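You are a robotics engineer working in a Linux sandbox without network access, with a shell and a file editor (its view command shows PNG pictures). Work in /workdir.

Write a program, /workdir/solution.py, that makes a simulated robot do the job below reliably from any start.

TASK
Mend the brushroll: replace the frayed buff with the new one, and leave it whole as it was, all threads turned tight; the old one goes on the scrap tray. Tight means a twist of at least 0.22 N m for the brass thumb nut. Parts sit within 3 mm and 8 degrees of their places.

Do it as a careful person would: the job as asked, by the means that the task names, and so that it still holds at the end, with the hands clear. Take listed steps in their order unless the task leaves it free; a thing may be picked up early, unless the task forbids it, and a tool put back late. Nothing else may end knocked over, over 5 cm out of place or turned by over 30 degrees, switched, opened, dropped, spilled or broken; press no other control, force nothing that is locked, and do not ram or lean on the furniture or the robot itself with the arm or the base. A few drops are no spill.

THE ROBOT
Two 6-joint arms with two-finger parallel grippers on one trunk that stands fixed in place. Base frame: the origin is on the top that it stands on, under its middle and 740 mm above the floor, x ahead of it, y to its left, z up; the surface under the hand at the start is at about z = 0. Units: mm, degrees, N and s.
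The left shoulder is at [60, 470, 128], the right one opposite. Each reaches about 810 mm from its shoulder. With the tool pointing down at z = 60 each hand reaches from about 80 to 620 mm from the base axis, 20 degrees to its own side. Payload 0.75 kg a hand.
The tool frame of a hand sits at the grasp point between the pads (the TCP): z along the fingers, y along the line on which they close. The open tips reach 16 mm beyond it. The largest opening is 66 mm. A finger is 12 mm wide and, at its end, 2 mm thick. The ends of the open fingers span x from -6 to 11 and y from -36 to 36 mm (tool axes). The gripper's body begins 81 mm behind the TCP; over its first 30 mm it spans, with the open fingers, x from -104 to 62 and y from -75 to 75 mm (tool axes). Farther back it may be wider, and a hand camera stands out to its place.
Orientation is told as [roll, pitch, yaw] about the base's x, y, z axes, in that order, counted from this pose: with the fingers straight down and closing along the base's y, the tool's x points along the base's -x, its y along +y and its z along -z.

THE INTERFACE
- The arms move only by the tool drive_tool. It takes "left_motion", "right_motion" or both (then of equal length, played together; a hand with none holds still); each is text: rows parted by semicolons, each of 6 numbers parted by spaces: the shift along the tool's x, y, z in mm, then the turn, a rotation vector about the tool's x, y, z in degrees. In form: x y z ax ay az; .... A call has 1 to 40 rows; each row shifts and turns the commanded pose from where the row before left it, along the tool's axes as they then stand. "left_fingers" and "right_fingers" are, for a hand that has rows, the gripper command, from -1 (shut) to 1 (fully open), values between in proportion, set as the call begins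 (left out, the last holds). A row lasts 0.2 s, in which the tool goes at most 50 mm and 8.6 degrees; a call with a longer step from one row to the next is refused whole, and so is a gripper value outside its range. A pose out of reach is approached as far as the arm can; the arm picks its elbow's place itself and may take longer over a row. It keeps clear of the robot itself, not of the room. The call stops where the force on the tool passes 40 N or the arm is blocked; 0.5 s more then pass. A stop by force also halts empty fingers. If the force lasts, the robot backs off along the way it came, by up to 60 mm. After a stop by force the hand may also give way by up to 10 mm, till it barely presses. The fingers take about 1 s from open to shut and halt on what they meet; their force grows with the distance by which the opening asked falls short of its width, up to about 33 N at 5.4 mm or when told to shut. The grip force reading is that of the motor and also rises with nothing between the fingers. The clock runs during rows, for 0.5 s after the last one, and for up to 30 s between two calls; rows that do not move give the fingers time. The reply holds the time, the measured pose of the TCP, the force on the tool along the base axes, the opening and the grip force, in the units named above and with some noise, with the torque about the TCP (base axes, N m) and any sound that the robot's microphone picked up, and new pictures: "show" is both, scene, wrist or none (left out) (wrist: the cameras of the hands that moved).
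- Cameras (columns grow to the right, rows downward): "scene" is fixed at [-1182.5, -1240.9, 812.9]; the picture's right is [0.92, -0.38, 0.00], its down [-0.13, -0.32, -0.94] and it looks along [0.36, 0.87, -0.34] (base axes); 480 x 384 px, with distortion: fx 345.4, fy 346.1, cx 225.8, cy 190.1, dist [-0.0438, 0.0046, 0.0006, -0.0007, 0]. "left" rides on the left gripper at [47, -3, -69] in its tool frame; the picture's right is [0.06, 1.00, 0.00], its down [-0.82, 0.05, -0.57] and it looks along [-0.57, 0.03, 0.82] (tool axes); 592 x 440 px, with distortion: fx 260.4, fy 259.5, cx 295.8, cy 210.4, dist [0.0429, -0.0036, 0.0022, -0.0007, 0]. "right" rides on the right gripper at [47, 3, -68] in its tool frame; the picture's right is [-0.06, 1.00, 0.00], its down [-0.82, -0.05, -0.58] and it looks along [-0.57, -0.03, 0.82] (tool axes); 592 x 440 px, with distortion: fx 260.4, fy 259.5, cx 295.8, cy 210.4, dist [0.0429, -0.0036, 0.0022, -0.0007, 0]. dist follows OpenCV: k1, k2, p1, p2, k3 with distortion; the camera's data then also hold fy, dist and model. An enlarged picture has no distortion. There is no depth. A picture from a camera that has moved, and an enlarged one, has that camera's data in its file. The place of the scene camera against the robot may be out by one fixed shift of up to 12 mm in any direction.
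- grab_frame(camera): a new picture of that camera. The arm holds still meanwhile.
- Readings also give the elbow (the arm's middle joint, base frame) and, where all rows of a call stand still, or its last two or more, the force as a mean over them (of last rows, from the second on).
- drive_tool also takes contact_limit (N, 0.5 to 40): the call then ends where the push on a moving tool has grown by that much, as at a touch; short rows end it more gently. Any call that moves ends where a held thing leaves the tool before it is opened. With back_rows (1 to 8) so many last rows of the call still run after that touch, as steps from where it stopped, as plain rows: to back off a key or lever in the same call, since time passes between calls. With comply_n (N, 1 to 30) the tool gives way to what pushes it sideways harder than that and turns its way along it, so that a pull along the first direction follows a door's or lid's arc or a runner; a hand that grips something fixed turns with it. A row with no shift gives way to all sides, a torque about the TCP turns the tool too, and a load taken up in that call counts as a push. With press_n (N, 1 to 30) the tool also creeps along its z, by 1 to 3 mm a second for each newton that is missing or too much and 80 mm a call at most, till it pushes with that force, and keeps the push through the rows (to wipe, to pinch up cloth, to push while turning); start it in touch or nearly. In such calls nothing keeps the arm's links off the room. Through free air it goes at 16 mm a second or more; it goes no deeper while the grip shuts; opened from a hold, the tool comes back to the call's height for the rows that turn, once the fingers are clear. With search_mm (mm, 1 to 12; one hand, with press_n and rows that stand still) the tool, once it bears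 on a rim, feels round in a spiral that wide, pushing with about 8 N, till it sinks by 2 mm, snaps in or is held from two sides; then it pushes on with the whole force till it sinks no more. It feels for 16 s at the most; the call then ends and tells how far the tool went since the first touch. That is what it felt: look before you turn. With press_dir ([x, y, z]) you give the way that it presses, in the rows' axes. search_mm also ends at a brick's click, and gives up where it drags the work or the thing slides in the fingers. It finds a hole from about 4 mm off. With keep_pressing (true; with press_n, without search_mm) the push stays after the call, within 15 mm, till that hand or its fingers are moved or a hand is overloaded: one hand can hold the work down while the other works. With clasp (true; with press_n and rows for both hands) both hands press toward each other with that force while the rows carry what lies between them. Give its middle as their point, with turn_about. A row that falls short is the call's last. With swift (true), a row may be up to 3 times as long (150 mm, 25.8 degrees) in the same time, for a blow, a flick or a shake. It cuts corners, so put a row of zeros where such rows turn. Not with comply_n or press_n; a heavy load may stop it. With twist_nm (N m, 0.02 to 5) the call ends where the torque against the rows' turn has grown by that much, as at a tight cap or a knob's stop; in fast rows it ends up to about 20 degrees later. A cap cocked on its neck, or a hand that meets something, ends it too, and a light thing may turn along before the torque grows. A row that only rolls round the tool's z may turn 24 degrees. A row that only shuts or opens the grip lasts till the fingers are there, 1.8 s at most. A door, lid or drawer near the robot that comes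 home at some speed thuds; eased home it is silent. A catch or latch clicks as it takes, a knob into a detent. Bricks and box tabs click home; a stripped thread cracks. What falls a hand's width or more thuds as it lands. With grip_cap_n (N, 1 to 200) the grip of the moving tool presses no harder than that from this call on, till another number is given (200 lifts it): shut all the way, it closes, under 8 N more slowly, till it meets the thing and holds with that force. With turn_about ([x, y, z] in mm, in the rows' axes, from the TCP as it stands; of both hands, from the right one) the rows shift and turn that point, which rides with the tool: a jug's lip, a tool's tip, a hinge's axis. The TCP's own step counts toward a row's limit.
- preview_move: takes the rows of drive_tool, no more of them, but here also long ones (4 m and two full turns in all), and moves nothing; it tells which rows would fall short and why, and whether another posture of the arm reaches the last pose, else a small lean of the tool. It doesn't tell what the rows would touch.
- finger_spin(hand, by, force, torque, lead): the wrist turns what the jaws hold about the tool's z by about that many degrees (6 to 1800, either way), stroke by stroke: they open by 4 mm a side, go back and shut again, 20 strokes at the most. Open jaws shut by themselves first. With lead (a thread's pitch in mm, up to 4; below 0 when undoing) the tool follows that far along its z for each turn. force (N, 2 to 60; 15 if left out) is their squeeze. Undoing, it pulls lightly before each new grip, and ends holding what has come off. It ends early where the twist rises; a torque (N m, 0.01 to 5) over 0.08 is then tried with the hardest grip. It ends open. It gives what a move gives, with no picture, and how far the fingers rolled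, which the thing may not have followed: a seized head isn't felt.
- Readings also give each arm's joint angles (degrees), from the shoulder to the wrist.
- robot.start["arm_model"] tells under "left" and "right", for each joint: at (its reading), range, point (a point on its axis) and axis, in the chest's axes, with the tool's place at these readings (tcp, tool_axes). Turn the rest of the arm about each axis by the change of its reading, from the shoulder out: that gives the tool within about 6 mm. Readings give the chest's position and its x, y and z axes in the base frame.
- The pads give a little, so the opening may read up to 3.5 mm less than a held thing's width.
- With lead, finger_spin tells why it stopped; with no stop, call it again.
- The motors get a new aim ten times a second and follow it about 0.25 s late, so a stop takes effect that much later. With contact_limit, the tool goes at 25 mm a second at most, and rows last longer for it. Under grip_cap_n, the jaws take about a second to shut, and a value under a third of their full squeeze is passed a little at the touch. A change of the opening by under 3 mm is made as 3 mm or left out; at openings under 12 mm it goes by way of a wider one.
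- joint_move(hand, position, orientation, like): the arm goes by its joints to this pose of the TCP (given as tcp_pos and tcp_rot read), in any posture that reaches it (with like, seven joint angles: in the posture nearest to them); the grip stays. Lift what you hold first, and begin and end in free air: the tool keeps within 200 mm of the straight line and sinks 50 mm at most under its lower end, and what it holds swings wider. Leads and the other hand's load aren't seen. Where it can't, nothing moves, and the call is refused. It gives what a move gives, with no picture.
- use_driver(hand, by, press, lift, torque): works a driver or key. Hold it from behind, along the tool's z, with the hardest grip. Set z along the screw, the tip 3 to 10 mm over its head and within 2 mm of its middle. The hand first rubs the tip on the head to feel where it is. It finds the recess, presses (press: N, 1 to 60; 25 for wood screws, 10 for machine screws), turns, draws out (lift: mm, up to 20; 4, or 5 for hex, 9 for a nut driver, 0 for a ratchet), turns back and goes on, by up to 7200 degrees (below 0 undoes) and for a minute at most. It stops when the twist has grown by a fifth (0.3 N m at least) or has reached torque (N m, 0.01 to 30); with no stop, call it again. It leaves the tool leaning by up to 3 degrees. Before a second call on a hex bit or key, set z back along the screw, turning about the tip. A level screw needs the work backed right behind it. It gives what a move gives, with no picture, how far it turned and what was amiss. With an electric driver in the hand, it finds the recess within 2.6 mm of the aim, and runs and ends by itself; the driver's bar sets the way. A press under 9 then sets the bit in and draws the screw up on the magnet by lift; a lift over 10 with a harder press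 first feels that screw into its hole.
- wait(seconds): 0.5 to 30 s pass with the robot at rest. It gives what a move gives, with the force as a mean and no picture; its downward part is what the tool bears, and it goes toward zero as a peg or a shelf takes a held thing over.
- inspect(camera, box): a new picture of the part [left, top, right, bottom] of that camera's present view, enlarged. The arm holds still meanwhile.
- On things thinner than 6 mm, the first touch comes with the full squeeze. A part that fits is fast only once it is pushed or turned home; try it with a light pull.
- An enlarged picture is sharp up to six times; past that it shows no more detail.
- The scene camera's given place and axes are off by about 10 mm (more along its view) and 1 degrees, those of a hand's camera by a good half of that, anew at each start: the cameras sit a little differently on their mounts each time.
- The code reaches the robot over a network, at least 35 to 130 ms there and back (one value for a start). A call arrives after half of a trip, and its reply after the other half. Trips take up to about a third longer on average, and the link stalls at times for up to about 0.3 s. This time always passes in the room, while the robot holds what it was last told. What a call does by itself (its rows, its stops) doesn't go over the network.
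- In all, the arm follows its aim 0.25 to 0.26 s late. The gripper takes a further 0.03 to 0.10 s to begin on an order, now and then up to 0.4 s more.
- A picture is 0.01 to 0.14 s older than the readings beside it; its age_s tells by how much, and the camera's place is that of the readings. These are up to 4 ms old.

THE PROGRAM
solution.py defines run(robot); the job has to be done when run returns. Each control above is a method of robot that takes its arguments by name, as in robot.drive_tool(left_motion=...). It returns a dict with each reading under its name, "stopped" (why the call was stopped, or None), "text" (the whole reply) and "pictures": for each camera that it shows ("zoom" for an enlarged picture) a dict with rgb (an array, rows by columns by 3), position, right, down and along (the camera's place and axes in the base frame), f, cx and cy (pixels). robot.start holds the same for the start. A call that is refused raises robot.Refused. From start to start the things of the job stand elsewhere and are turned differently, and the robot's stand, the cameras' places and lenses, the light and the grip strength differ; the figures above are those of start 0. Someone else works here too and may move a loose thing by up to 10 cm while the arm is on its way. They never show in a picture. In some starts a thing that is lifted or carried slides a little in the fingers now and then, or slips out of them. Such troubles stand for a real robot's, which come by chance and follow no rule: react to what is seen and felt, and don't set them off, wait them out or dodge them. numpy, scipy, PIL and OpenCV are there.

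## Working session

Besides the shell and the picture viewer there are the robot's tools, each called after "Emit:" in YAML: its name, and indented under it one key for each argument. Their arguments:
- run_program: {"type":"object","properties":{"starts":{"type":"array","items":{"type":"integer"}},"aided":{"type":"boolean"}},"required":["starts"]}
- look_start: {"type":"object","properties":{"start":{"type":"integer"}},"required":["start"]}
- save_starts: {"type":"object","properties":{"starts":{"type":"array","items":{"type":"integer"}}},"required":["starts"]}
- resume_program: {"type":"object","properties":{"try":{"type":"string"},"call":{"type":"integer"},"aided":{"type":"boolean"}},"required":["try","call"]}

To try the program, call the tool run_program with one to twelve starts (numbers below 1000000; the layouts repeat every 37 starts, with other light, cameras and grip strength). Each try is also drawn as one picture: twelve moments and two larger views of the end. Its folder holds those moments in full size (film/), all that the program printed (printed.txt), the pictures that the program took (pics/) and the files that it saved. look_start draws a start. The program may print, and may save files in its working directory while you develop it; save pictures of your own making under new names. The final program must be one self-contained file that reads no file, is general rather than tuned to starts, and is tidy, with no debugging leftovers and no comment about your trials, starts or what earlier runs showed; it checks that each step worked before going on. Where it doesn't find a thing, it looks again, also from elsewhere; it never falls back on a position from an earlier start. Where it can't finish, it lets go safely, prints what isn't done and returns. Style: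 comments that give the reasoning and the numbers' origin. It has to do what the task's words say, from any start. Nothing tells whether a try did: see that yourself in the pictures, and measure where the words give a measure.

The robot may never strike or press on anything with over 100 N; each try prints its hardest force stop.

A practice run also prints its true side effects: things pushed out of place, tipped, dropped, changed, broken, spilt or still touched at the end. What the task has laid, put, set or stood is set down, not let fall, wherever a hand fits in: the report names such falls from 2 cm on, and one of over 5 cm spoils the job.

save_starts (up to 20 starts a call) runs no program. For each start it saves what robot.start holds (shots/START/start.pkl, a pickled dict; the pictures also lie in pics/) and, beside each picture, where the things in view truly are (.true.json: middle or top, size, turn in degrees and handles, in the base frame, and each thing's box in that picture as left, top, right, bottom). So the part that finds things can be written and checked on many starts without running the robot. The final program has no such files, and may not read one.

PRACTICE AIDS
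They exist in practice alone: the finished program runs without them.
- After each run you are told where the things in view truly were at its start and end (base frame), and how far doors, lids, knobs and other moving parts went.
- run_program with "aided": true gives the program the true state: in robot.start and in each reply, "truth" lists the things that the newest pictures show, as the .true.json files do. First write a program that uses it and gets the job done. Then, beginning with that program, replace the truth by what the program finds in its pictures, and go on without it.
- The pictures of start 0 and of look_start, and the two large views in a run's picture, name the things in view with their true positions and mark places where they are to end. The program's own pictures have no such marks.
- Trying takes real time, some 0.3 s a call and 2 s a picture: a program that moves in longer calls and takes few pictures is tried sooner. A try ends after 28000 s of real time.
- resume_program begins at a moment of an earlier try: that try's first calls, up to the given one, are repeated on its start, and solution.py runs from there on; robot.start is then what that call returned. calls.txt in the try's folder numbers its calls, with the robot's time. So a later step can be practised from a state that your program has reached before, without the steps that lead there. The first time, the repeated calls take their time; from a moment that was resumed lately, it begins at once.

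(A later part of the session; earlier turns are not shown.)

View /workdir/m1.png

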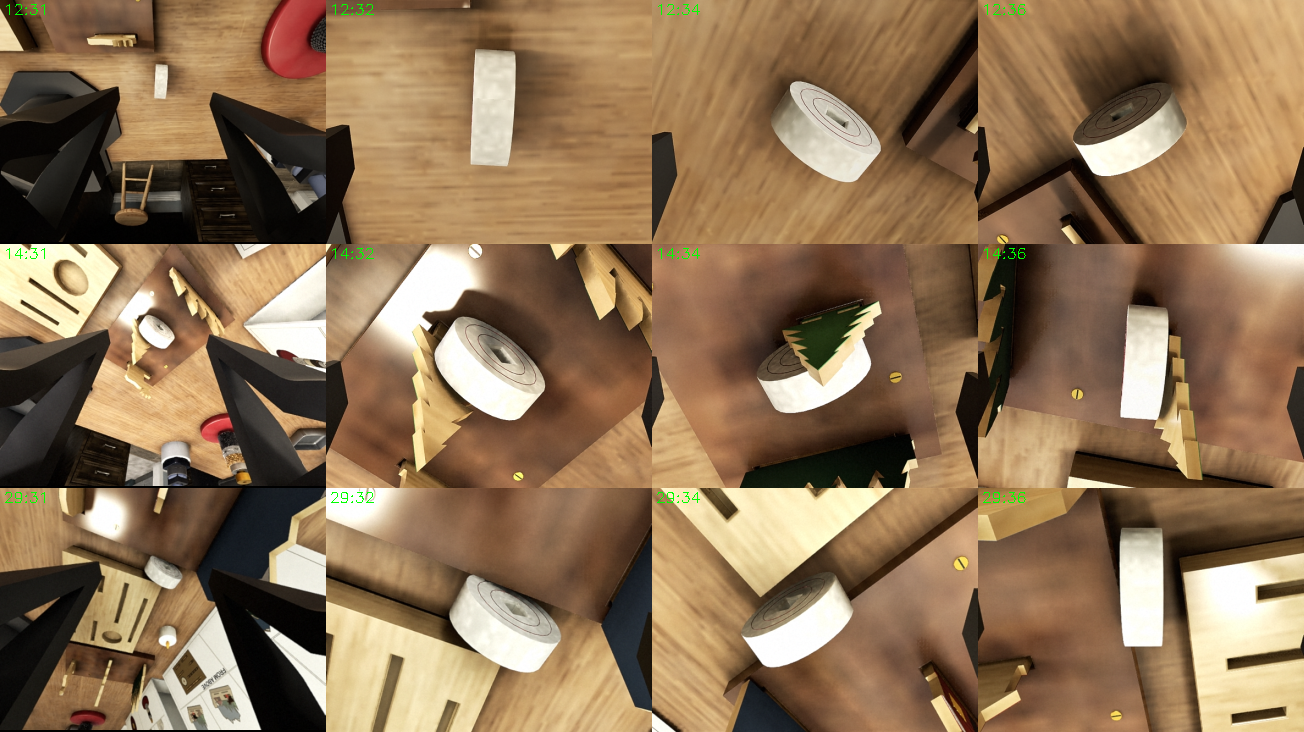

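```bash
cd /workdir && ls && wc -l src/*.py && cat src/a_base.py src/b_calib.py
```

```text
a1.py
a2.py
build.py
c_arm_old.py
dbg.py
devlib.py
dv.py
e.py
e1.py
e10.py
e11.py
e12.py
e13.py
e14.py
e15.py
e16.py
e17.py
e18.py
e19.py
e2.py
e20.py
e21.py
e22.py
e3.py
e4.py
e5.py
e6.py
e7.py
e8.py
e9.py
elib.py
g1.py
kin.py
lg
lib0.py
lib1.py
m.py
m1.png
m2.png
mh
mont.py
off.py
offcal.py
pics
rl
runs
rv.py
sfm.py
shots
show.py
solution.py
src
src_v1
src_v2
start0
sub.py
summ.py
t1.py
t2.py
t3.py
t4.py
t5.py
t6.py
t7.py
  176 src/a_base.py
  126 src/b_calib.py
  199 src/c_arm.py
  139 src/d_vision.py
   85 src/e_table.py
  179 src/f_look.py
  182 src/g_handle.py
    7 src/h_fetch.py
  104 src/j_job.py
 1197 total
from contextlib import suppress

import cv2
import numpy as np
from scipy.optimize import least_squares
from scipy.spatial.transform import Rotation

UP = np.array([0.0, 0.0, 1.0])
TOOL_DOWN = np.diag([-1.0, 1.0, -1.0])
MOVING = [0, 1, 3, 4, 5, 6]          # the third of the seven listed joints is fixed


class Trouble(Exception):
    """A step that could not be done."""


class Mishap(Trouble):
    """A step that failed but may be tried again after a fresh look."""


class Astray(Mishap):
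    """A mishap that shows the map of the table to be out of date."""


def rot(vec):
    """Rotation matrix of a rotation vector in degrees."""
    return cv2.Rodrigues(np.radians(np.asarray(vec, float)))[0]


def rotvec(R):
    return Rotation.from_matrix(R).as_rotvec(degrees=True)


def from_rpy(rpy):
    return Rotation.from_euler("xyz", rpy, degrees=True).as_matrix() @ TOOL_DOWN


def to_rpy(R):
    return Rotation.from_matrix(R @ TOOL_DOWN).as_euler("xyz", degrees=True)


def down(yaw, lean=0.0, roll=0.0):
    """Fingers down at this yaw; with lean > 0 they point ahead, away from the camera's side."""
    return rot([0, 0, yaw]) @ rot([0, -lean, 0]) @ rot([roll, 0, 0]) @ TOOL_DOWN


def yaw_of(R):
    return np.degrees(np.arctan2(-R[0, 1], R[1, 1]))


def heading(deg):
    return np.array([np.cos(np.radians(deg)), np.sin(np.radians(deg)), 0.0])


def bearing(v):
    return np.degrees(np.arctan2(v[1], v[0]))


def wrap(deg, period=360.0):
    return (deg + period / 2) % period - period / 2


def at(p, z):
    return np.array([p[0], p[1], z], float)


def flat(v):
    return float(np.hypot(v[0], v[1]))


def unit(v):
    return v / np.linalg.norm(v)


def swing(a, b):
    """The smallest rotation that takes the unit vector a to b."""
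    axis = np.cross(a, b)
    return rot(axis / max(np.linalg.norm(axis), 1e-9) * np.degrees(np.arctan2(np.linalg.norm(axis), a @ b)))


def nearest_rotation(M):
    u, _, vt = np.linalg.svd(M)
    return u @ vt


class Chain:
    """Forward and inverse kinematics of one arm, from the model that the robot gives."""

    def __init__(self, model, chest):
        self.zero = np.array(model["at"])[MOVING]
        self.axes = np.array([unit(np.array(model["axis"][j])) for j in MOVING])
        self.points = np.array(model["point"])[MOVING] + chest
        self.limits = np.array(model["range"])[MOVING]
        self.tcp = np.array(model["tcp"]) + chest
        self.tool = nearest_rotation(np.array(model["tool_axes"]).T)

    def pose(self, q, with_jacobian=False):
        R, t, axes, points = np.eye(3), np.zeros(3), [], []
        for axis, point, angle in zip(self.axes, self.points, q - self.zero):
            axes.append(R @ axis)
            points.append(R @ point + t)
            turn = rot(axis * angle)
            t, R = t + R @ (point - turn @ point), R @ turn
        p = R @ self.tcp + t
        if not with_jacobian:
            return p, R @ self.tool
        axes = np.array(axes)
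        return p, R @ self.tool, np.vstack([np.radians(np.cross(axes, p - np.array(points))).T, axes.T])

    def angles(self, p, R, q):
        """Joint angles near q for the pose, and whether they reach it within their ranges."""
        q = np.array(q, float)
        for _ in range(40):
            p0, R0, J = self.pose(q, True)
            miss = np.r_[p - p0, rotvec(R @ R0.T)]
            if abs(miss).max() < 1e-3:
                return q, bool(((q > self.limits[:, 0]) & (q < self.limits[:, 1])).all())
            step = np.linalg.solve(J.T @ J + 1e-4 * np.eye(6), J.T @ miss)
            q += step * min(1.0, 20 / abs(step).max())
        return q, False


class View:
    """A hand camera's picture; its place follows the arm's calibration."""

    def __init__(self, arm, picture):
        self.arm, self.rgb = arm, picture["rgb"]
        self.f = np.array([picture["f"], picture.get("fy") or picture["f"]])
        self.centre = np.array([picture["cx"], picture["cy"]])
        self.dist = np.zeros(5) if picture.get("dist") is None else np.array(picture["dist"], float)
        R = nearest_rotation(np.c_[picture["right"], picture["down"], picture["along"]]) @ arm.mount[1].T
        self.q = arm.chain.angles(picture["position"] - R @ arm.mount[0], R, arm.q)[0]
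        self.width, self.load = arm.width, arm.load
        self.p, self.R = arm.camera_pose(self.q, arm.errors)

    def tool(self):
        return self.arm.pose(self.q)

    def project(self, points):
        """Pixels of points in the base frame; those far outside the view land at -99."""
        local = (np.asarray(points, float) - self.p) @ self.R
        depth = np.maximum(local[..., 2], 1e-3)
        x, y = local[..., 0] / depth, local[..., 1] / depth
        r2 = x * x + y * y
        k1, k2, p1, p2, _ = self.dist
        radial = 1 + k1 * r2 + k2 * r2 * r2
        uv = np.stack([x * radial + 2 * p1 * x * y + p2 * (r2 + 2 * x * x),
                       y * radial + p1 * (r2 + 2 * y * y) + 2 * p2 * x * y], -1) * self.f + self.centre
        return np.where((r2 < 3)[..., None], uv, -99.0)

    def rays(self, uv):
        K = np.array([[self.f[0], 0, self.centre[0]], [0, self.f[1], self.centre[1]], [0, 0, 1]])
        xy = cv2.undistortPoints(np.asarray(uv, float).reshape(-1, 1, 2), K, self.dist).reshape(-1, 2)
        return np.c_[xy, np.ones(len(xy))] @ self.R.T

    def on_level(self, uv, z):
        d = self.rays(uv)
        return self.p + d * (z - self.p[2]) / d[:, 2:]

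    def inside(self, uv, margin=2):
        h, w = self.rgb.shape[:2]
        return (uv[..., 0] > margin) & (uv[..., 0] < w - 1 - margin) & (uv[..., 1] > margin) & (uv[..., 1] < h - 1 - margin)

    def past_fingers(self, points):
        """Which points no finger hides: those short of the tips (tool x 11, z 16), and those between the jaws."""
        p, R = self.tool()
        eye, sight = (self.p - p) @ R, (points - self.p) @ R
        short = sight[..., 0] * (18 - eye[2]) > sight[..., 2] * (max(11, self.load) + 2 - eye[0])
        between = abs(eye[1] + sight[..., 1] * (eye[0] + 18) / np.maximum(-sight[..., 0], 1e-6)) < self.width / 2 - 2
        return short if self.load else short | between

    def sample(self, points, image=None):
        """Colours at a 2-D array of points, and where these are in the picture."""
        uv = self.project(points).astype(np.float32)
        colours = cv2.remap(self.rgb if image is None else image, uv[..., 0], uv[..., 1], cv2.INTER_LINEAR)
        return colours, self.inside(uv)


# ---------------------------------------------------------------- the table, and calibration on its grain

MAP_ORIGIN = np.array([0.0, -520.0])
MAP_SHAPE = (480, 1040)              # 1 mm cells: the top between the robot and the leaflets


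def map_points(z=0.0):
    x, y = np.meshgrid(np.arange(MAP_SHAPE[0]) + MAP_ORIGIN[0], np.arange(MAP_SHAPE[1]) + MAP_ORIGIN[1], indexing="ij")
    return np.stack([x, y, np.full_like(x, z)], -1)


def disc(radius):
    return cv2.getStructuringElement(cv2.MORPH_ELLIPSE, (2 * radius + 1, 2 * radius + 1))


def tint(rgb):
    """Log ratios red/green and green/blue: nearly free of the light's strength."""
    g = np.log(rgb.astype(np.float32) + 6)
    return np.stack([g[..., 0] - g[..., 1], g[..., 1] - g[..., 2]], -1)


def bare_wood(top, seen):
    """Cells of a top view that have the table's colour, which is the commonest warm one in it."""
    soft = cv2.GaussianBlur(top, (0, 0), 1.5)
    t, light = tint(soft), soft.max(-1)
    warm = seen & (light > 45) & (t[..., 0] > 0.06) & (t[..., 0] < 0.6) & (t[..., 1] > 0.08) & (t[..., 1] < 0.9)
    if warm.sum() < 500:
        return warm
    usual = np.median(t[warm], 0)
    near = warm & (abs(t[..., 0] - usual[0]) < 0.16) & (abs(t[..., 1] - usual[1]) < 0.25)
    return near & (light > 0.35 * np.median(light[warm]))


def grain(view):
    """The wood's fine pattern as seen from above, and where whole patches of it are in view."""
    points = map_points()
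    top, seen = view.sample(points)
    seen &= np.linalg.norm(points - view.p, axis=-1) < 1.55 * view.p[2]
    level = np.log(top.astype(np.float32).mean(-1) + 5)
    pattern = cv2.GaussianBlur(level, (0, 0), 1.1) - cv2.GaussianBlur(level, (0, 0), 4.5)
    wood = cv2.morphologyEx(bare_wood(top, seen).astype(np.uint8), cv2.MORPH_CLOSE, disc(2))
    return pattern, cv2.erode(wood, np.ones((41, 41), np.uint8), borderValue=0)


def match_grain(a, b, reach, most=120):
    """Table points that look alike in two top views, up to reach mm apart."""
    half, edge = 16, 16 + reach
    both = (a[1] & b[1])[edge:-edge - 1:12, edge:-edge - 1:12]
    cells = np.argwhere(both) * 12 + edge
    pairs = []
    for x, y in cells[::max(1, len(cells) // most)]:
        score = cv2.matchTemplate(b[0][x - edge:x + edge + 1, y - edge:y + edge + 1],
                                  a[0][x - half:x + half + 1, y - half:y + half + 1], cv2.TM_CCOEFF_NORMED)
        u, v = np.unravel_index(score.argmax(), score.shape)
        if score[u, v] > 0.6 and min(u, v) > 0 and max(u, v) < 2 * reach:
            pairs.append([x, y, x + u - reach + peak(*score[u - 1:u + 2, v]), y + v - reach + peak(*score[u, v - 1:v + 2])])
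    return np.array(pairs).reshape(-1, 2, 2) + MAP_ORIGIN


def peak(left, middle, right):
    """Offset of the top of the parabola through three samples."""
    return 0.5 * (left - right) / np.minimum(left - 2 * middle + right, -1e-9)


# Expected size of an arm's errors: six joint zeros (degrees), then the camera's seat (mm, degrees).
ERROR_SPREAD = np.array([0.8, 0.6, 0.6, 3, 3, 3, 4, 4, 4, 0.7, 0.7, 0.7])
READING_SPREAD = np.array([0.2, 0.2, 0.2, 0.04, 0.04, 0.04])


def calibrate(arms, views, reaches):
    """Fit the arms' errors so that all views agree on where the table's grain lies.

    Each view may also depart a little from its arm's model, as readings do.
    Returns the median disagreement in mm, and the number of points on which the two arms agree."""
    first = 12 * len(arms)
    spread = np.r_[np.tile(ERROR_SPREAD, len(arms)), np.tile(READING_SPREAD, len(views))]
    x = np.r_[np.concatenate([arm.errors for arm in arms]), np.zeros(6 * len(views))]

    def camera(k):
        """Pose of view k and its derivative by all unknowns."""
        view, i, j = views[k], 12 * arms.index(views[k].arm), first + 6 * k
        p, R = view.arm.camera_pose(view.q, x[i:i + 12])
        D = np.zeros((6, len(x)))
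        for n, step in enumerate(np.eye(12) * 0.01):
            p1, R1 = view.arm.camera_pose(view.q, x[i:i + 12] + step)
            D[:, i + n] = np.r_[p1 - p, rotvec(R1 @ R.T)] / 0.01
        D[:, j:j + 6] = np.eye(6)
        return p + x[j:j + 3], rot(x[j + 3:j + 6]) @ R, D

    def ground(cam, rays):
        p, R, _ = cam
        arm_of = rays @ R.T
        arm_of *= -p[2] / arm_of[:, 2:]
        slide = np.eye(3)[None, :2] - (arm_of[:, :2] / arm_of[:, 2:])[:, :, None] * UP
        return (p + arm_of)[:, :2], np.concatenate([slide, np.radians(np.cross(arm_of[:, None], slide))], 2).reshape(-1, 6)

    for reach in reaches:
        tops = [grain(view) for view in views]
        links = []
        for i in range(len(views)):
            for j in range(i):
                pairs = match_grain(tops[i], tops[j], reach)
                if len(pairs) >= 6:
                    rays = [(np.c_[pairs[:, n], np.zeros(len(pairs))] - views[k].p) @ views[k].R for n, k in enumerate((i, j))]
                    links.append((i, j, *rays))
        if not links:
            return np.inf, 0
        for scale in np.geomspace(reach / 4, 0.3, 10):
            cams = [camera(k) for k in range(len(views))]
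            H, g, misses = np.diag(spread ** -2.0), x / spread ** 2, []
            for i, j, rays_i, rays_j in links:
                (a, Ja), (b, Jb) = ground(cams[i], rays_i), ground(cams[j], rays_j)
                misses.append(np.linalg.norm(a - b, axis=1))
                weight = np.repeat(1 / (1 + (misses[-1] / scale) ** 2) ** 2, 2) / 0.4 ** 2
                J, D = np.c_[Ja, -Jb], np.r_[cams[i][2], cams[j][2]]
                H += D.T @ (J.T * weight @ J) @ D
                g += D.T @ (J.T * weight @ (a - b).ravel())
            x -= np.linalg.solve(H, g)
        for k, view in enumerate(views):
            view.p, view.R, _ = camera(k)
    for n, arm in enumerate(arms):
        arm.errors = x[12 * n:12 * n + 12].copy()
    shared = sum(int((m < 0.6).sum()) for (i, j, *_), m in zip(links, misses) if views[i].arm is not views[j].arm)
    return float(np.median(np.concatenate(misses))), shared
```

```bash
cd /workdir && cat src/c_arm.py src/d_vision.py
```

```text
# ---------------------------------------------------------------- one arm

STRETCH = 594.0                      # shoulder to wrist with the elbow still a little bent (links of 306 and 300 mm)
HAND = 200.0                         # wrist to TCP
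OPEN = 66.0
HARDEST = 200.0                      # a cap on the grip that never takes effect
CRUISE = 182.0                       # TCP height at which a held part passes 25 mm over the spindle
SLACK = np.array([0.3, 0.6, 0.45, 0.6, 0.5, 0.45])   # degrees by which friction typically holds each joint back


class Arm:
    """One arm, moved and read in true (calibrated) poses."""

    def __init__(self, robot, name):
        self.robot, self.name = robot, name
        self.side = 1 if name == "left" else -1
        self.chain = Chain(robot.start["arm_model"][name], np.array(robot.start["chest position"]))
        self.shoulder = self.chain.points[1]
        self.errors = np.zeros(12)
        self.read(robot.start)
        self.aim = self.q.copy()         # the commanded joint angles; rows count from them
        self.lags = np.array([-SLACK, SLACK])   # command less reading after a move down, and up, each joint's scale
        self.load = 0.0                  # radius of what the hand holds
        picture = robot.start["pictures"][name]
        p, R = self.chain.pose(self.q)
        self.mount = (R.T @ (picture["position"] - p),
                      R.T @ nearest_rotation(np.c_[picture["right"], picture["down"], picture["along"]]))
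        self.lens = View(self, picture)

    def read(self, reply):
        get = lambda key: np.array(reply[f"{self.name}_{key}"])
        self.q = self.chain.angles(get("tcp_pos"), from_rpy(get("tcp_rot")), get("joint angles")[MOVING])[0]
        self.force, self.torque, self.width = get("wrist_force"), get("torque"), float(get("width"))
        self.reply, self.squeeze = reply, float(get("gripper_force"))  #D
        return reply

    def camera_pose(self, q, errors):
        p, R = self.chain.pose(q + errors[:6])
        return p + R @ (self.mount[0] + errors[6:9]), R @ rot(errors[9:]) @ self.mount[1]

    def pose(self, q=None):
        return self.chain.pose((self.q if q is None else q) + self.errors[:6])

    def facing(self, p):
        """The yaw at which the wrist is untwisted over p."""
        return bearing(p - self.shoulder)

    def ceiling(self, p):
        """The greatest height that the TCP reaches over p with the fingers down."""
        return np.sqrt(np.maximum(STRETCH ** 2 - ((p - self.shoulder)[..., :2] ** 2).sum(-1), 0)) + self.shoulder[2] - HAND

    def in_reach(self, p):
        """The point itself or, if it is too far out, the nearest one at its height that the TCP reaches."""
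        span = np.sqrt(STRETCH ** 2 - (p[2] + HAND - self.shoulder[2]) ** 2)
        return at(self.shoulder + heading(self.facing(p)) * min(span, flat(p - self.shoulder)), p[2])

    def joints_for(self, p, R):
        near = self.aim + self.errors[:6]
        near[5] += self.side * (self.twist(p, R) - self.twist(*self.pose(self.aim)))
        return self.chain.angles(np.asarray(p, float), R, near)[0] - self.errors[:6]

    def twist(self, p, R):
        return wrap(yaw_of(R) - self.facing(p))

    def rows(self, start, end):
        """Rows from one posture to another, each with the posture at its end; halved till the robot allows them."""
        (p0, R0), (p, R) = self.chain.pose(start), self.chain.pose(end)
        row = np.r_[R0.T @ (p - p0), rotvec(R0.T @ R)]
        if np.linalg.norm(row[:3]) < 49 and np.linalg.norm(row[3:]) < (8.5 if abs(row[:5]).max() > 0.05 else 23.9):
            return [(" ".join(f"{v:.4f}" for v in row), end)]
        return self.rows(start, (start + end) / 2) + self.rows((start + end) / 2, end)

    def play(self, joints, opening=None, **options):
        """Drive through these postures. Returns why the robot stopped short, or None."""
        if opening is not None:
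            options[f"{self.name}_fingers"] = float(np.clip(2 * opening / OPEN - 1, -1, 1))
        rows = [row for start, end in zip([self.aim] + joints, joints) for row in self.rows(start, end)]
        for first in range(0, len(rows), 40):
            texts, ends = zip(*rows[first:first + 40])
            try:
                stopped = self.read(self.robot.drive_tool(**{f"{self.name}_motion": "; ".join(texts)}, **options))["stopped"]
            except self.robot.Refused as refusal:
                raise Mishap(f"a move was refused ({refusal})") from None
            if not stopped and abs(ends[-1] - self.q).max() > 12:
                stopped = "it fell far short"
            self.aim = np.array(self.q if stopped else ends[-1])
            if stopped:
                st(self, 'STOPPED')  #D
                if self.load and "left the tool" in stopped:
                    raise Mishap("the hand felt its load go")
                return stopped
        return None

    def line(self, p, R, step, start):
        """Joint angles along the straight way to a pose; the wrist turns the way that its range allows."""
        p0, R0 = self.pose(start)
        p, twist = np.asarray(p, float), (self.twist(p0, R0), self.twist(p, R))
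        lean = [rotvec(down(yaw_of(M)).T @ M) for M in (R0, R)]
        turn = abs(twist[1] - twist[0]) + abs(wrap(self.facing(p) - self.facing(p0))) + np.linalg.norm(lean[1] - lean[0])
        n = int(max(1, np.ceil(np.linalg.norm(p - p0) / step), np.ceil(turn / 8)))
        joints, q = [], start + self.errors[:6]
        for share in np.arange(1, n + 1) / n:
            point = p0 + share * (p - p0)
            axes = down(self.facing(point) + np.interp(share, (0, 1), twist)) @ rot(lean[0] + share * (lean[1] - lean[0]))
            q, reached = self.chain.angles(point, axes, q)
            if not reached:
                raise Mishap(f"{point.round()} is out of the {self.name} arm's reach")
            joints.append(q - self.errors[:6])
        return joints

    def go(self, p, R, step=35.0):
        joints = self.line(p, R, step, self.aim)
        if self.play(joints + joints[-1:]):
            raise Mishap(f"the {self.name} arm was stopped on its way")

    def travel(self, p, R, height=CRUISE):
        """Up, across above everything, and down. Far out, where the arm can't be that high, it slopes."""
        start, R0 = self.pose(self.aim)
        corners = [(start, R0), (p, R)] if flat(p - start) > 15 or abs(wrap(yaw_of(R) - yaw_of(R0))) > 10 else []
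        joints = [self.aim]
        for (end, axes), order in zip(corners, (1, -1)):
            top = max(height, end[2])
            for point in [at(end, max(end[2], min(top, self.ceiling(end)))), self.in_reach(at(end, top))][::order]:
                joints += self.line(point, axes, 35, joints[-1])
        joints += self.line(p, R, 25, joints[-1])
        if self.play(joints[1:] + joints[-1:]):
            raise Mishap(f"the {self.name} arm was stopped on its way")

    def settle(self, p, R, within):
        """Come to rest at a pose.

        The joints stick and slip by about half a degree, so small corrections fail. The last 12 mm
        are driven again and again instead, each joint's command leading by the lag that it has shown."""
        self.go(p + 12 * UP, R)
        goal = self.joints_for(p, R)
        way = np.where(goal - self.aim > 0.05, 1, -1)
        run_up = way * np.maximum(abs(goal - self.aim), 1.5 * SLACK)
        onward, backward = ((way + 1) // 2, range(6)), ((1 - way) // 2, range(6))
        for attempt in range(12):
            self.play([goal - run_up + self.lags[backward]] * 2)
            if attempt:
                self.lags[backward] += (goal - run_up - self.q) / min(attempt, 2)
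            self.play([goal - share * run_up + self.lags[onward] for share in (1, 0.7, 0.45, 0.25, 0.1, 0)])
            self.lags[onward] += np.clip(goal - self.q, -1, 1) / min(attempt + 1, 3)
            miss = self.pose()[0] - p
            if flat(miss) < within * (1 + 0.08 * attempt) and abs(miss[2]) < 2.5:
                break
        log('  settled', attempt, miss, to_rpy(self.pose()[1]), self.lags.ravel())  #D

    def glide(self, p, R, step=5.0, push=8.0):
        """Move straight and without leaning, in steps that are corrected from the readings.

        It gives up once it has fallen behind under a force of push N. Returns the mm that it fell short."""
        way = unit(p - self.pose()[0])
        joints = self.line(p, R, step, self.q)
        change = joints[-1] - self.q
        lead = np.where(abs(change) > 0.4, np.where(change > 0, self.lags[1], self.lags[0]), self.lags.mean(0))
        for q in joints + joints[-1:] * 3:
            self.play([(self.aim + q + lead) / 2, q + lead])
            behind = (self.pose(q)[0] - self.pose()[0]) @ way
            st(self, '   glide')  #D
            if (behind > 2 and -self.force @ way > push) or (q is joints[-1] and behind < 1.5):
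                break
            lead += 0.5 * np.clip(np.where(abs(q - self.q) > 0.5 * SLACK, q - self.q, 0), -1, 1)
        return (p - self.pose()[0]) @ way

    def roll(self, degrees, rate=20.0, **options):
        """Turn the hand about its axis, anticlockwise from above, at rate degrees a row."""
        n = int(np.ceil(abs(degrees) / rate))
        return self.play([self.aim + np.eye(6)[5] * self.side * degrees * k / n for k in range(1, n + 1)], **options)

    def relax(self):
        """Stop pressing: command the posture that the arm is in."""
        self.play([self.q + self.lags.mean(0)])

    def shut(self, force, width=0.0):
        self.play([self.aim], width, grip_cap_n=force)

    def open(self, width=OPEN):
        self.play([self.aim], width)
        self.load = 0.0

    def look(self):
        return seen_by(View(self, self.robot.grab_frame(camera=self.name)["pictures"][self.name]))  #D
        return View(self, self.robot.grab_frame(camera=self.name)["pictures"][self.name])

    def zoom(self, point, size):
        """An enlarged picture of what lies within size mm of a point."""
        lens = self.lens
        lens.p, lens.R = self.camera_pose(self.q, self.errors)
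        u, v = lens.project(point)
        half = max(size * lens.f[0] / max((point - lens.p) @ lens.R[:, 2], 40), 40)
        h, w = lens.rgb.shape[:2]
        box = [int(np.clip(u - half, 0, w - 60)), int(np.clip(v - half, 0, h - 60)),
               int(np.clip(u + half, 60, w)), int(np.clip(v + half, 60, h))]
        return seen_by(View(self, self.robot.inspect(camera=self.name, box=box)["pictures"]["zoom"]))  #D
        return View(self, self.robot.inspect(camera=self.name, box=box)["pictures"]["zoom"])


# ---------------------------------------------------------------- the parts, and their poses in close pictures

class Part:
    """A round part. rims and seams are the radii of the edges and of the thin dark lines on its top face."""

    def __init__(self, name, seat, height, width, grip, rims, seams=()):
        self.name, self.seat, self.height, self.width, self.grip = name, seat, height, width, grip
        self.top, self.rims, self.seams = seat + height, rims, seams


# Sizes in mm as measured on the brushroll; seat is the height of a part's underside on the spindle.
NUT = Part("thumb nut", 115, 19, 33, 25, (4.25, 16.6))
FLANGE = Part("flange", 103, 12, 41, 20, (20.8,))
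RING = Part("tan ring", 85, 18, 53, 15, (9.05, 13.4, 22.35))
OLD = Part("frayed buff", 67, 18, 52, 15, (26.85,), (13.9, 20.85))
NEW = Part("new buff", 67, 18, 52, 15, (26.85,), (13.9, 20.85))
TIP = Part("spindle's tip", 130, 0, 6, 0, (3.0,))


class Face:
    """A round face as seen: centre, normal, the share of its outlines that was found, and a side of its square hole."""

    def __init__(self, centre, normal, share=1.0, side=None):
        self.centre, self.normal, self.share, self.side = centre, normal, share, side

    def moved(self, p, R):
        return Face(p + R @ self.centre, R @ self.normal, self.share, R @ self.side)

    def tilt(self):
        return np.degrees(np.arctan2(flat(self.normal), abs(self.normal[2])))


def plane_axes(normal):
    u = unit(np.cross(np.eye(3)[abs(normal).argmin()], normal))
    return np.array([u, np.cross(normal, u)])


def rectified(view, centre, normal, half, cell):
    """The picture as seen square on to a plane: colours (root scale, evening out the grain), validity, points."""
    steps = np.arange(-round(half / cell), round(half / cell) + 1) * cell
    points = centre + np.stack(np.meshgrid(steps, steps, indexing="ij"), -1) @ plane_axes(normal)
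    pixels = cell * view.f[0] / np.linalg.norm(centre - view.p)
    colours, seen = view.sample(points, cv2.GaussianBlur(np.sqrt(view.rgb.astype(np.float32) + 4), (0, 0), max(0.5 * pixels, 0.8)))
    return colours, seen, points


def edge_field(colours, seen, faint=0.12):
    """Edge directions as complex numbers of twice the angle, of size 1 at clear edges whatever the contrast."""
    a, b = np.gradient(cv2.GaussianBlur(colours, (0, 0), 0.8), axis=(0, 1))
    energy = (a * a + b * b).mean(-1)
    field = np.dstack([(a * a - b * b).mean(-1), (2 * a * b).mean(-1), energy])
    field = cv2.GaussianBlur(field * cv2.erode(seen.astype(np.uint8), disc(4))[..., None], (0, 0), 1.0)
    return (field[..., 0] + 1j * field[..., 1]) / (field[..., 2] + faint ** 2)


def correlate(field, kernel):
    return sum(cv2.filter2D(part(field).astype(np.float32), -1, part(kernel).astype(np.float32), borderType=cv2.BORDER_CONSTANT)
               for part in (np.real, np.imag))


def circle_kernel(radii, cell):
    """Correlated with an edge field, this gives 1 at the centre of perfect circles."""
    n = int(max(radii) / cell) + 3
    z = np.add.outer(np.arange(-n, n + 1), 1j * np.arange(-n, n + 1))
    weight = sum(np.exp(-0.5 * (abs(z) - r / cell) ** 2) / np.sqrt(r) for r in radii)
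    return weight / weight.sum() * np.exp(2j * np.angle(z))


def outline_points(view, image, part, centre, normal, reach):
    """Rays to the strongest edge (or darkest line) across each of the part's circles, with their radii."""
    angles = np.radians(np.arange(0, 360, 5))
    spokes = np.c_[np.cos(angles), np.sin(angles)] @ plane_axes(normal)
    steps = np.arange(-reach - 0.3, reach + 0.31, 0.05)
    rays, radii = [], []
    for radius in part.rims + part.seams:
        points = centre + spokes[:, None] * (radius + steps)[:, None]
        colours, seen = view.sample(points, image)
        before, after = colours[:, :-12] - colours[:, 6:-6], colours[:, 12:] - colours[:, 6:-6]
        strength = (before + after).mean(-1) if radius in part.seams else np.linalg.norm(colours[:, 9:-3] - colours[:, 3:-9], axis=-1)
        best = strength.argmax(1)
        good = seen.all(1) & (best > 0) & (best < strength.shape[1] - 1) & (strength.max(1) > 0.25)
        rays.append(points[good, best[good] + 6] - view.p)
        radii.append(np.full(good.sum(), radius))
    return np.concatenate(rays), np.concatenate(radii)


def fit_face(view, part, centre, normal, depth, tilt):
    """Fit the circles to the picture; depth (mm) and tilt (degrees) say how unsure the given plane is."""
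    image = cv2.GaussianBlur(np.sqrt(view.rgb.astype(np.float32) + 4), (0, 0), 1.0)
    axes, sight = plane_axes(normal), unit(centre - view.p)

    def pose(x):
        return centre + x[:2] @ axes + x[2] * sight, rot(x[3:] @ axes) @ normal

    def misses(x):
        c, n = pose(x)
        return np.linalg.norm(view.p + rays * ((c - view.p) @ n / (rays @ n))[:, None] - c, axis=1) - radii

    x = np.zeros(5)
    for reach in (1.6, 1.0, 0.7):
        rays, radii = outline_points(view, image, part, *pose(x), reach * min(1, part.width / 12))
        if len(rays) < 12:
            return Face(centre, normal, 0.0)
        x = least_squares(lambda x: np.r_[misses(x), 0.4 * x[2:] / [depth, tilt, tilt]], x, loss="soft_l1", f_scale=0.15).x
    return Face(*pose(x), (abs(misses(x)) < 0.45).sum() / (72 * len(part.rims + part.seams)))


def square_side(view, face, inner=3.5, outer=8.3):
    """Direction of a side of the square hole: the commonest edge direction, taken modulo 90 degrees, round the centre."""
    colours, seen, points = rectified(view, face.centre, face.normal, outer + 1, 0.1)
    distance = np.linalg.norm(points - face.centre, axis=-1)
    edges = edge_field(colours, seen, 0.2)[(distance > inner) & (distance < outer)]
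    angles = np.arange(0, 90, 0.25)
    votes = np.exp(-0.5 * (wrap(np.degrees(np.angle(edges))[:, None] / 2 - angles, 90) / 4) ** 2).T @ abs(edges)
    return heading(angles[votes.argmax()])[:2] @ plane_axes(face.normal)


def is_yellow(view, face):
    """By the log ratio of green to blue, 15 mm from the centre: brass and tan have over 0.6, steel and cloth under 0.25."""
    angles = np.radians(np.arange(0, 360, 5))
    colours, _ = view.sample(face.centre + 15 * (np.c_[np.cos(angles), np.sin(angles)] @ plane_axes(face.normal))[None])
    return np.median(tint(colours)[..., 1]) > 0.42


def find_face(view, part, centre, normal=UP, reach=12.0, depth=3.0, tilt=3.0):
    """The part's top face within reach mm of where it is expected, or None."""
    radii, cell = part.rims + part.seams, 0.2 if part is TIP else 0.4
    best = (-1.0, None)
    for shift in np.arange(-(depth // 3), depth // 3 + 1) * 3:
        colours, seen, points = rectified(view, centre + shift * normal, normal, reach + max(radii) + 2, cell)
        score = correlate(edge_field(colours, seen), circle_kernel(radii, cell))
        score[np.linalg.norm(points - centre - shift * normal, axis=-1) > reach] = -1
        best = max(best, (score.max(), points.reshape(-1, 3)[score.argmax()]), key=lambda found: found[0])
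    face = fit_face(view, part, best[1], normal, depth, tilt)
    face.score = best[0]; face.yellow = is_yellow(view, face)  #D
    face.side = square_side(view, face)
    return face
```

```bash
cd /workdir && cat src/e_table.py src/f_look.py
```

```text
# ---------------------------------------------------------------- what lies where on the table

CELL = 2.0
FOOT_RADIUS, FOOT_HEIGHT = 72.0, 20.0    # the stand's red foot
TRAY_SIZE, TRAY_FLOOR = 100.0, 2.0


def share_in(mask, kernel):
    return cv2.filter2D(mask.astype(np.float32), -1, (kernel / kernel.sum()).astype(np.float32), borderType=cv2.BORDER_CONSTANT)


def band(inner, outer, yaw=None):
    """Kernel of the cells between two circles or, with a yaw, two squares (half sizes in mm)."""
    steps = np.arange(-45, 46) * CELL
    z = np.add.outer(steps, 1j * steps)
    if yaw is not None:
        z = z * np.exp(-1j * np.radians(yaw))
    size = abs(z) if yaw is None else np.maximum(abs(z.real), abs(z.imag))
    return (size >= inner) & (size <= outer)


class Table:
    """The median of many views, laid on the level of the parts' tops.

    Colours are taken relative to the wood's in each view, which cancels the light and the camera's cast."""

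    def __init__(self, views, level=18.0):
        x, y = np.meshgrid(np.arange(-100, 540, CELL), np.arange(-700, 900, CELL), indexing="ij")
        self.points = np.stack([x, y, np.full_like(x, level)], -1)
        layers = np.full((len(views), *x.shape, 3), np.inf, np.float32)
        for layer, view in zip(layers, views):
            top, seen = view.sample(self.points, cv2.GaussianBlur(view.rgb, (0, 0), 0.8))
            seen &= view.past_fingers(self.points) & (np.linalg.norm(self.points - view.p, axis=-1) < 1.9 * view.p[2])
            wood = bare_wood(top, seen)
            if wood.sum() > 500:
                layer[seen] = np.log((top[seen] + 6.0) / (np.median(top[wood], 0) + 6.0))
        count = np.isfinite(layers[..., 0]).sum(0)
        middle = np.take_along_axis(np.sort(layers, 0), (np.maximum(count - 1, 0) // 2)[None, ..., None], 0)[0]
        # The trunk and the two arms' feet stand on the table too.
        self.seen = (count > 0) & (np.hypot(x, y) > 75) & (np.hypot(x - 50, abs(y) - 470) > 125)
        self.colour = colour = np.where(self.seen[..., None], middle, 0)
        self.light = colour.mean(-1)
        redder, yellower = colour[..., 0] - colour[..., 1], colour[..., 1] - colour[..., 2]
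        red, grey = (redder - yellower > 0.45) & (redder > 0.1), (redder < -0.1) & (yellower < -0.12)
        # The leaflets stand in a row at the far side: a white band wider than anything else, and all behind it.
        wide = cv2.morphologyEx(share_in(grey, np.ones((3, 91))), cv2.MORPH_DILATE, np.ones((7, 99))) > 0.85
        self.paper = np.maximum.accumulate(wide & (x > 360), 0) | (x > 520)
        self.red, self.grey = red & ~self.paper, grey & ~self.paper
        self.white = self.grey & (self.light > 0.2)
        self.wood = self.seen & (abs(redder) < 0.14) & (abs(yellower) < 0.18) & (abs(self.light + 0.2) < 0.65)

    def distance_to(self, p):
        return np.linalg.norm((self.points - p)[..., :2], axis=-1)

    def peaks(self, score, least, most=1):
        """The places of the best scores, at least 50 mm apart."""
        found = []
        while len(found) < most and score.max() > least:
            found.append(self.points.reshape(-1, 3)[score.argmax()])
            score = np.where(self.distance_to(found[-1]) < 50, -np.inf, score)
        return found

    def best(self, score, least):
        return next((at(p, 0) for p in self.peaks(score, least)), None)

    def stand(self):
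        """The middle of the red foot, or None."""
        return self.best(share_in(self.red, band(36, FOOT_RADIUS)) - share_in(self.red, band(FOOT_RADIUS + 2, FOOT_RADIUS + 14)), 0.45)

    def tray(self):
        """The middle of a grey square that has no wood in it but wood round it, or None."""
        metal = np.where(self.seen & ~self.paper, 0.7 * self.grey + 0.3 * (~self.wood & ~self.red), 0.4)
        half = TRAY_SIZE / 2
        return self.best(np.max([share_in(metal, band(half - 16, half, yaw)) - share_in(metal, band(half + 3, half + 13, yaw))
                                 for yaw in range(0, 90, 10)], 0), 0.55)

    def outlines(self, part):
        """Places that show the part's rims, clearest first. Of the two buffs only the new one is white."""
        score = correlate(edge_field(6 * self.colour, self.seen & ~self.paper, 0.4), circle_kernel(part.rims, CELL))
        if part.seams:
            score *= (share_in(self.white, band(8, 24)) > 0.5) == (part is NEW)
        self.score = score  #D
        return self.peaks(score, 0.3, 8)


# ---------------------------------------------------------------- looking

# Where the left hand looks from at first (x, y, z, yaw, lean), the right one mirrored: the views
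# cover the table, and differ enough in height and turn for the calibration to tell the errors apart.
SURVEY = [(300, 250, 270, 0, 0), (270, 130, 250, 0, 0), (150, 150, 260, 0, 0), (150, 250, 200, -40, -10),
          (230, 200, 190, -85, 5), (220, 130, 195, -30, 15), (200, 180, 220, 40, -12), (210, 60, 260, -110, 0)]


class Lookout:
    """Keeps track of where things are, with the hands' cameras."""

    def __init__(self, robot):
        self.arms = [Arm(robot, "left"), Arm(robot, "right")]
        self.working = self.table = self.axis = self.tray = None
        self.spots = {}                  # the middle of the top of each part that is off the spindle

    def park(self, arm):
        home = np.array([230, arm.side * 380, 280.0])
        if np.linalg.norm(arm.pose(arm.aim)[0] - home) > 5:
            arm.travel(home, down(0))

    def engage(self, arm):
        """One hand works at a time; the other keeps out of its way."""
        self.park(self.arms[arm.side > 0])
        self.working = arm
        return arm

    def on_spindle(self, p):
        return flat(p - self.axis) < 20

    def headroom(self, arm, p):
        """How much higher (mm) the arm reaches over a place than the work there needs."""
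        return arm.ceiling(p) - (175 if self.on_spindle(p) else 70)

    def arm_for(self, place, then=None):
        """The arm that best reaches both places or, if none does, the first. In a near tie the working arm goes on."""
        def margin(arm):
            here, there = self.headroom(arm, place), self.headroom(arm, place if then is None else then)
            both = min(here, there)
            return (both + 15 * (arm is self.working) if both > 0 else 0), here
        return max(self.arms, key=margin)

    def survey(self, stations):
        views = []
        for arm in self.arms:
            self.engage(arm)
            for x, y, z, yaw, lean in stations:
                arm.travel(np.array([x, arm.side * y, z]), down(arm.side * yaw, lean))
                views.append(arm.look())
        return views

    def get_bearings(self):
        """Calibrate the arms, map the table, and find the stand and the tray; from more places if need be."""
        views = []
        for shift in (0, 40, -40):
            views += self.survey(np.add(SURVEY, [0, abs(shift), 0, shift, 0]))
            miss, shared = calibrate(self.arms, views, (30, 45, 8, 3))
            log('calib', miss, shared, *[a.errors for a in self.arms]); resave(views)  #D
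            self.table = Table(views)
            stand, tray = self.table.stand(), self.table.tray()
            log('stand', stand, 'tray', tray)  #D
            if miss < 0.6 and shared > 60 and stand is not None and tray is not None:
                self.axis, self.tray = stand, tray
                return views
        raise Trouble("the stand and the scrap tray were not both found")

    def crowding(self, arm, p, yaw):
        """How far (mm) the gripper at p would come inside a safe distance from other things."""
        ahead, left = heading(yaw), heading(yaw + 90)

        def gap(centre):
            d = centre - p
            return np.hypot(max(d @ ahead - 104, -75 - d @ ahead, 0), max(abs(d @ left) - 75, 0))

        corners = [p + 115 * ahead + side * 85 * left for side in (-1, 0, 1)]
        paper = self.table.points[self.table.paper]
        over = max(corner[0] - paper[abs(paper[:, 1] - corner[1]) < CELL, 0].min(initial=520) - 20 for corner in corners)
        total = max(over, 0) + max(60 - gap(np.zeros(3)), 0)
        if p[2] < 70:
            # Down here the body may meet the spindle, and a fingertip (35 mm to each side) whatever lies near.
            things = [(self.axis, FOOT_RADIUS), (self.tray, 68)] + [(spot, 27) for spot in self.spots.values()]
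            room = min(flat(p + side * 35 * left - centre) - radius
                       for centre, radius in things if flat(p - centre) > 25 for side in (-1, 1))
            total += max(45 - gap(self.axis), 0) + 3 * max(22 - room, 0)
        return total

    def best_yaw(self, arm, p, yaws=None):
        """Of these yaws the least twisted one that leaves the gripper room."""
        yaws = arm.facing(p) + np.arange(-150, 151, 10) if yaws is None else yaws
        return min(yaws, key=lambda yaw: 8 * self.crowding(arm, p, yaw) + abs(wrap(yaw - arm.facing(p))))

    def hover(self, arm, point, ahead=8.0):
        """Bring the camera close over a point, with the TCP this far past it."""
        z = max(point[2] + 45, 165 if flat(point - self.axis) < 170 else 0)
        yaws = arm.facing(point) + np.arange(-150, 151, 10)
        heights = np.array([arm.ceiling(point + ahead * heading(yaw)) for yaw in yaws])
        yaw = self.best_yaw(arm, at(point, z), yaws[heights >= min(z, heights.max())])
        arm.travel(arm.in_reach(at(point, z) + ahead * heading(yaw)), down(yaw))

    def look_round(self, arm, p):
        """Three views from above a place, a third of a turn apart, so that nothing stays hidden by the fingers."""
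        eye = arm.in_reach(np.array([np.clip(p[0], 130, 360), p[1], 240.0]))
        views = []
        for turn in (-120, 0, 120):
            arm.travel(eye, down(arm.facing(eye) + turn))
            views.append(arm.look())
        return views

    def sight(self, arm, part, centre):
        """Close looks at a part whose top should be about here: its face, or None."""
        threaded = self.on_spindle(centre)
        # On the spindle it may have stuck anywhere up to the tip. From above, the part under it then has
        # the same outline at another height; but yellow and grey parts take turns in the stack.
        heights = np.arange(part.top, TIP.top + part.height + 4, 9) if threaded else [centre[2]]
        for ahead in (8, 45):            # from a second angle in case of glare
            self.hover(arm, centre, ahead)
            view = arm.zoom(centre, 25 + part.width / 2)
            for z in heights:
                face = find_face(view, part, at(centre, z), reach=25)
                lf('sight', view, part, face)  #D
                if face.share > 0.7 and (not threaded or is_yellow(view, face) == (part in (NUT, RING))):
                    return face
        return None

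    def places(self, part):
        """Where a part may be, likeliest first. A wider look is only taken when the places before it have failed."""
        last = self.spots.get(part, at(self.axis, part.top))
        yield last
        for look in (lambda: self.look_round(self.engage(self.arm_for(last)), last), self.get_bearings):
            found = Table(look(), part.height).outlines(part)
            log('outlines', found)  #D
            others = [self.axis] + [spot for other, spot in self.spots.items() if other is not part]
            yield from [p for p in found if min(flat(p - other) for other in others) > 30][:3]
            yield at(self.axis, part.top)

    def locate(self, part, then=None):
        """Find a part, with the arm that can take it on to a further place. Returns the arm and the part's face."""
        for place in self.places(part):
            arm = self.engage(self.arm_for(place, then))
            face = self.sight(arm, part, place)
            if face and self.on_spindle(face.centre):
                self.spots.pop(part, None)
            elif face:
                self.spots[part] = face.centre
            if face:
                return arm, face
        raise Trouble(f"the {part.name} is nowhere to be seen")

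    def find_tip(self, arm):
        """Fix the spindle's axis from its tip. Returns the bearing of a side of its square shank."""
        tip = at(self.axis, TIP.top)
        self.hover(arm, tip, 42)         # the camera then looks straight down on it, past what the hand holds
        view = arm.zoom(tip, 22)
        face = find_face(view, TIP, tip, reach=18, depth=0.1, tilt=0.1)
        lf('tip', view, TIP, face)  #D
        if face.share < 0.7:
            raise Astray("the spindle is not where it was")
        self.axis = at(face.centre, 0)
        return bearing(face.side)

    def free_spot(self, arms):
        """Bare wood that these arms reach, well clear of everything, and near the stand."""
        table = self.table
        taken = ~cv2.morphologyEx(table.wood.astype(np.uint8), cv2.MORPH_CLOSE, disc(5)).astype(bool)
        for p, radius in [(self.tray, 70)] + [(spot, 27) for spot in self.spots.values()]:
            taken |= table.distance_to(p) < radius
        room = cv2.distanceTransform((~taken).astype(np.uint8), cv2.DIST_L2, 5) * CELL
        away, (x, y) = table.distance_to(self.axis), np.moveaxis(table.points, -1, 0)[:2]
        cost = away + 3 * np.maximum(165 - away, 0) + 8 * np.maximum(58 - room, 0) + 2 * np.maximum(x - 320, 0)
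        cost += 3 * np.maximum(170 - np.hypot(x, y), 0)
        for arm in arms:
            cost += np.where(arm.ceiling(table.points) > 85, np.maximum(200 - arm.ceiling(table.points), 0), np.inf)
        cost[(room < 40) | (away < 115) | (y > 240)] = np.inf
        spots = table.peaks(-cost, -np.inf)
        if not spots:
            raise Trouble("there is no free place on the table")
        return at(spots[0], 0)
```

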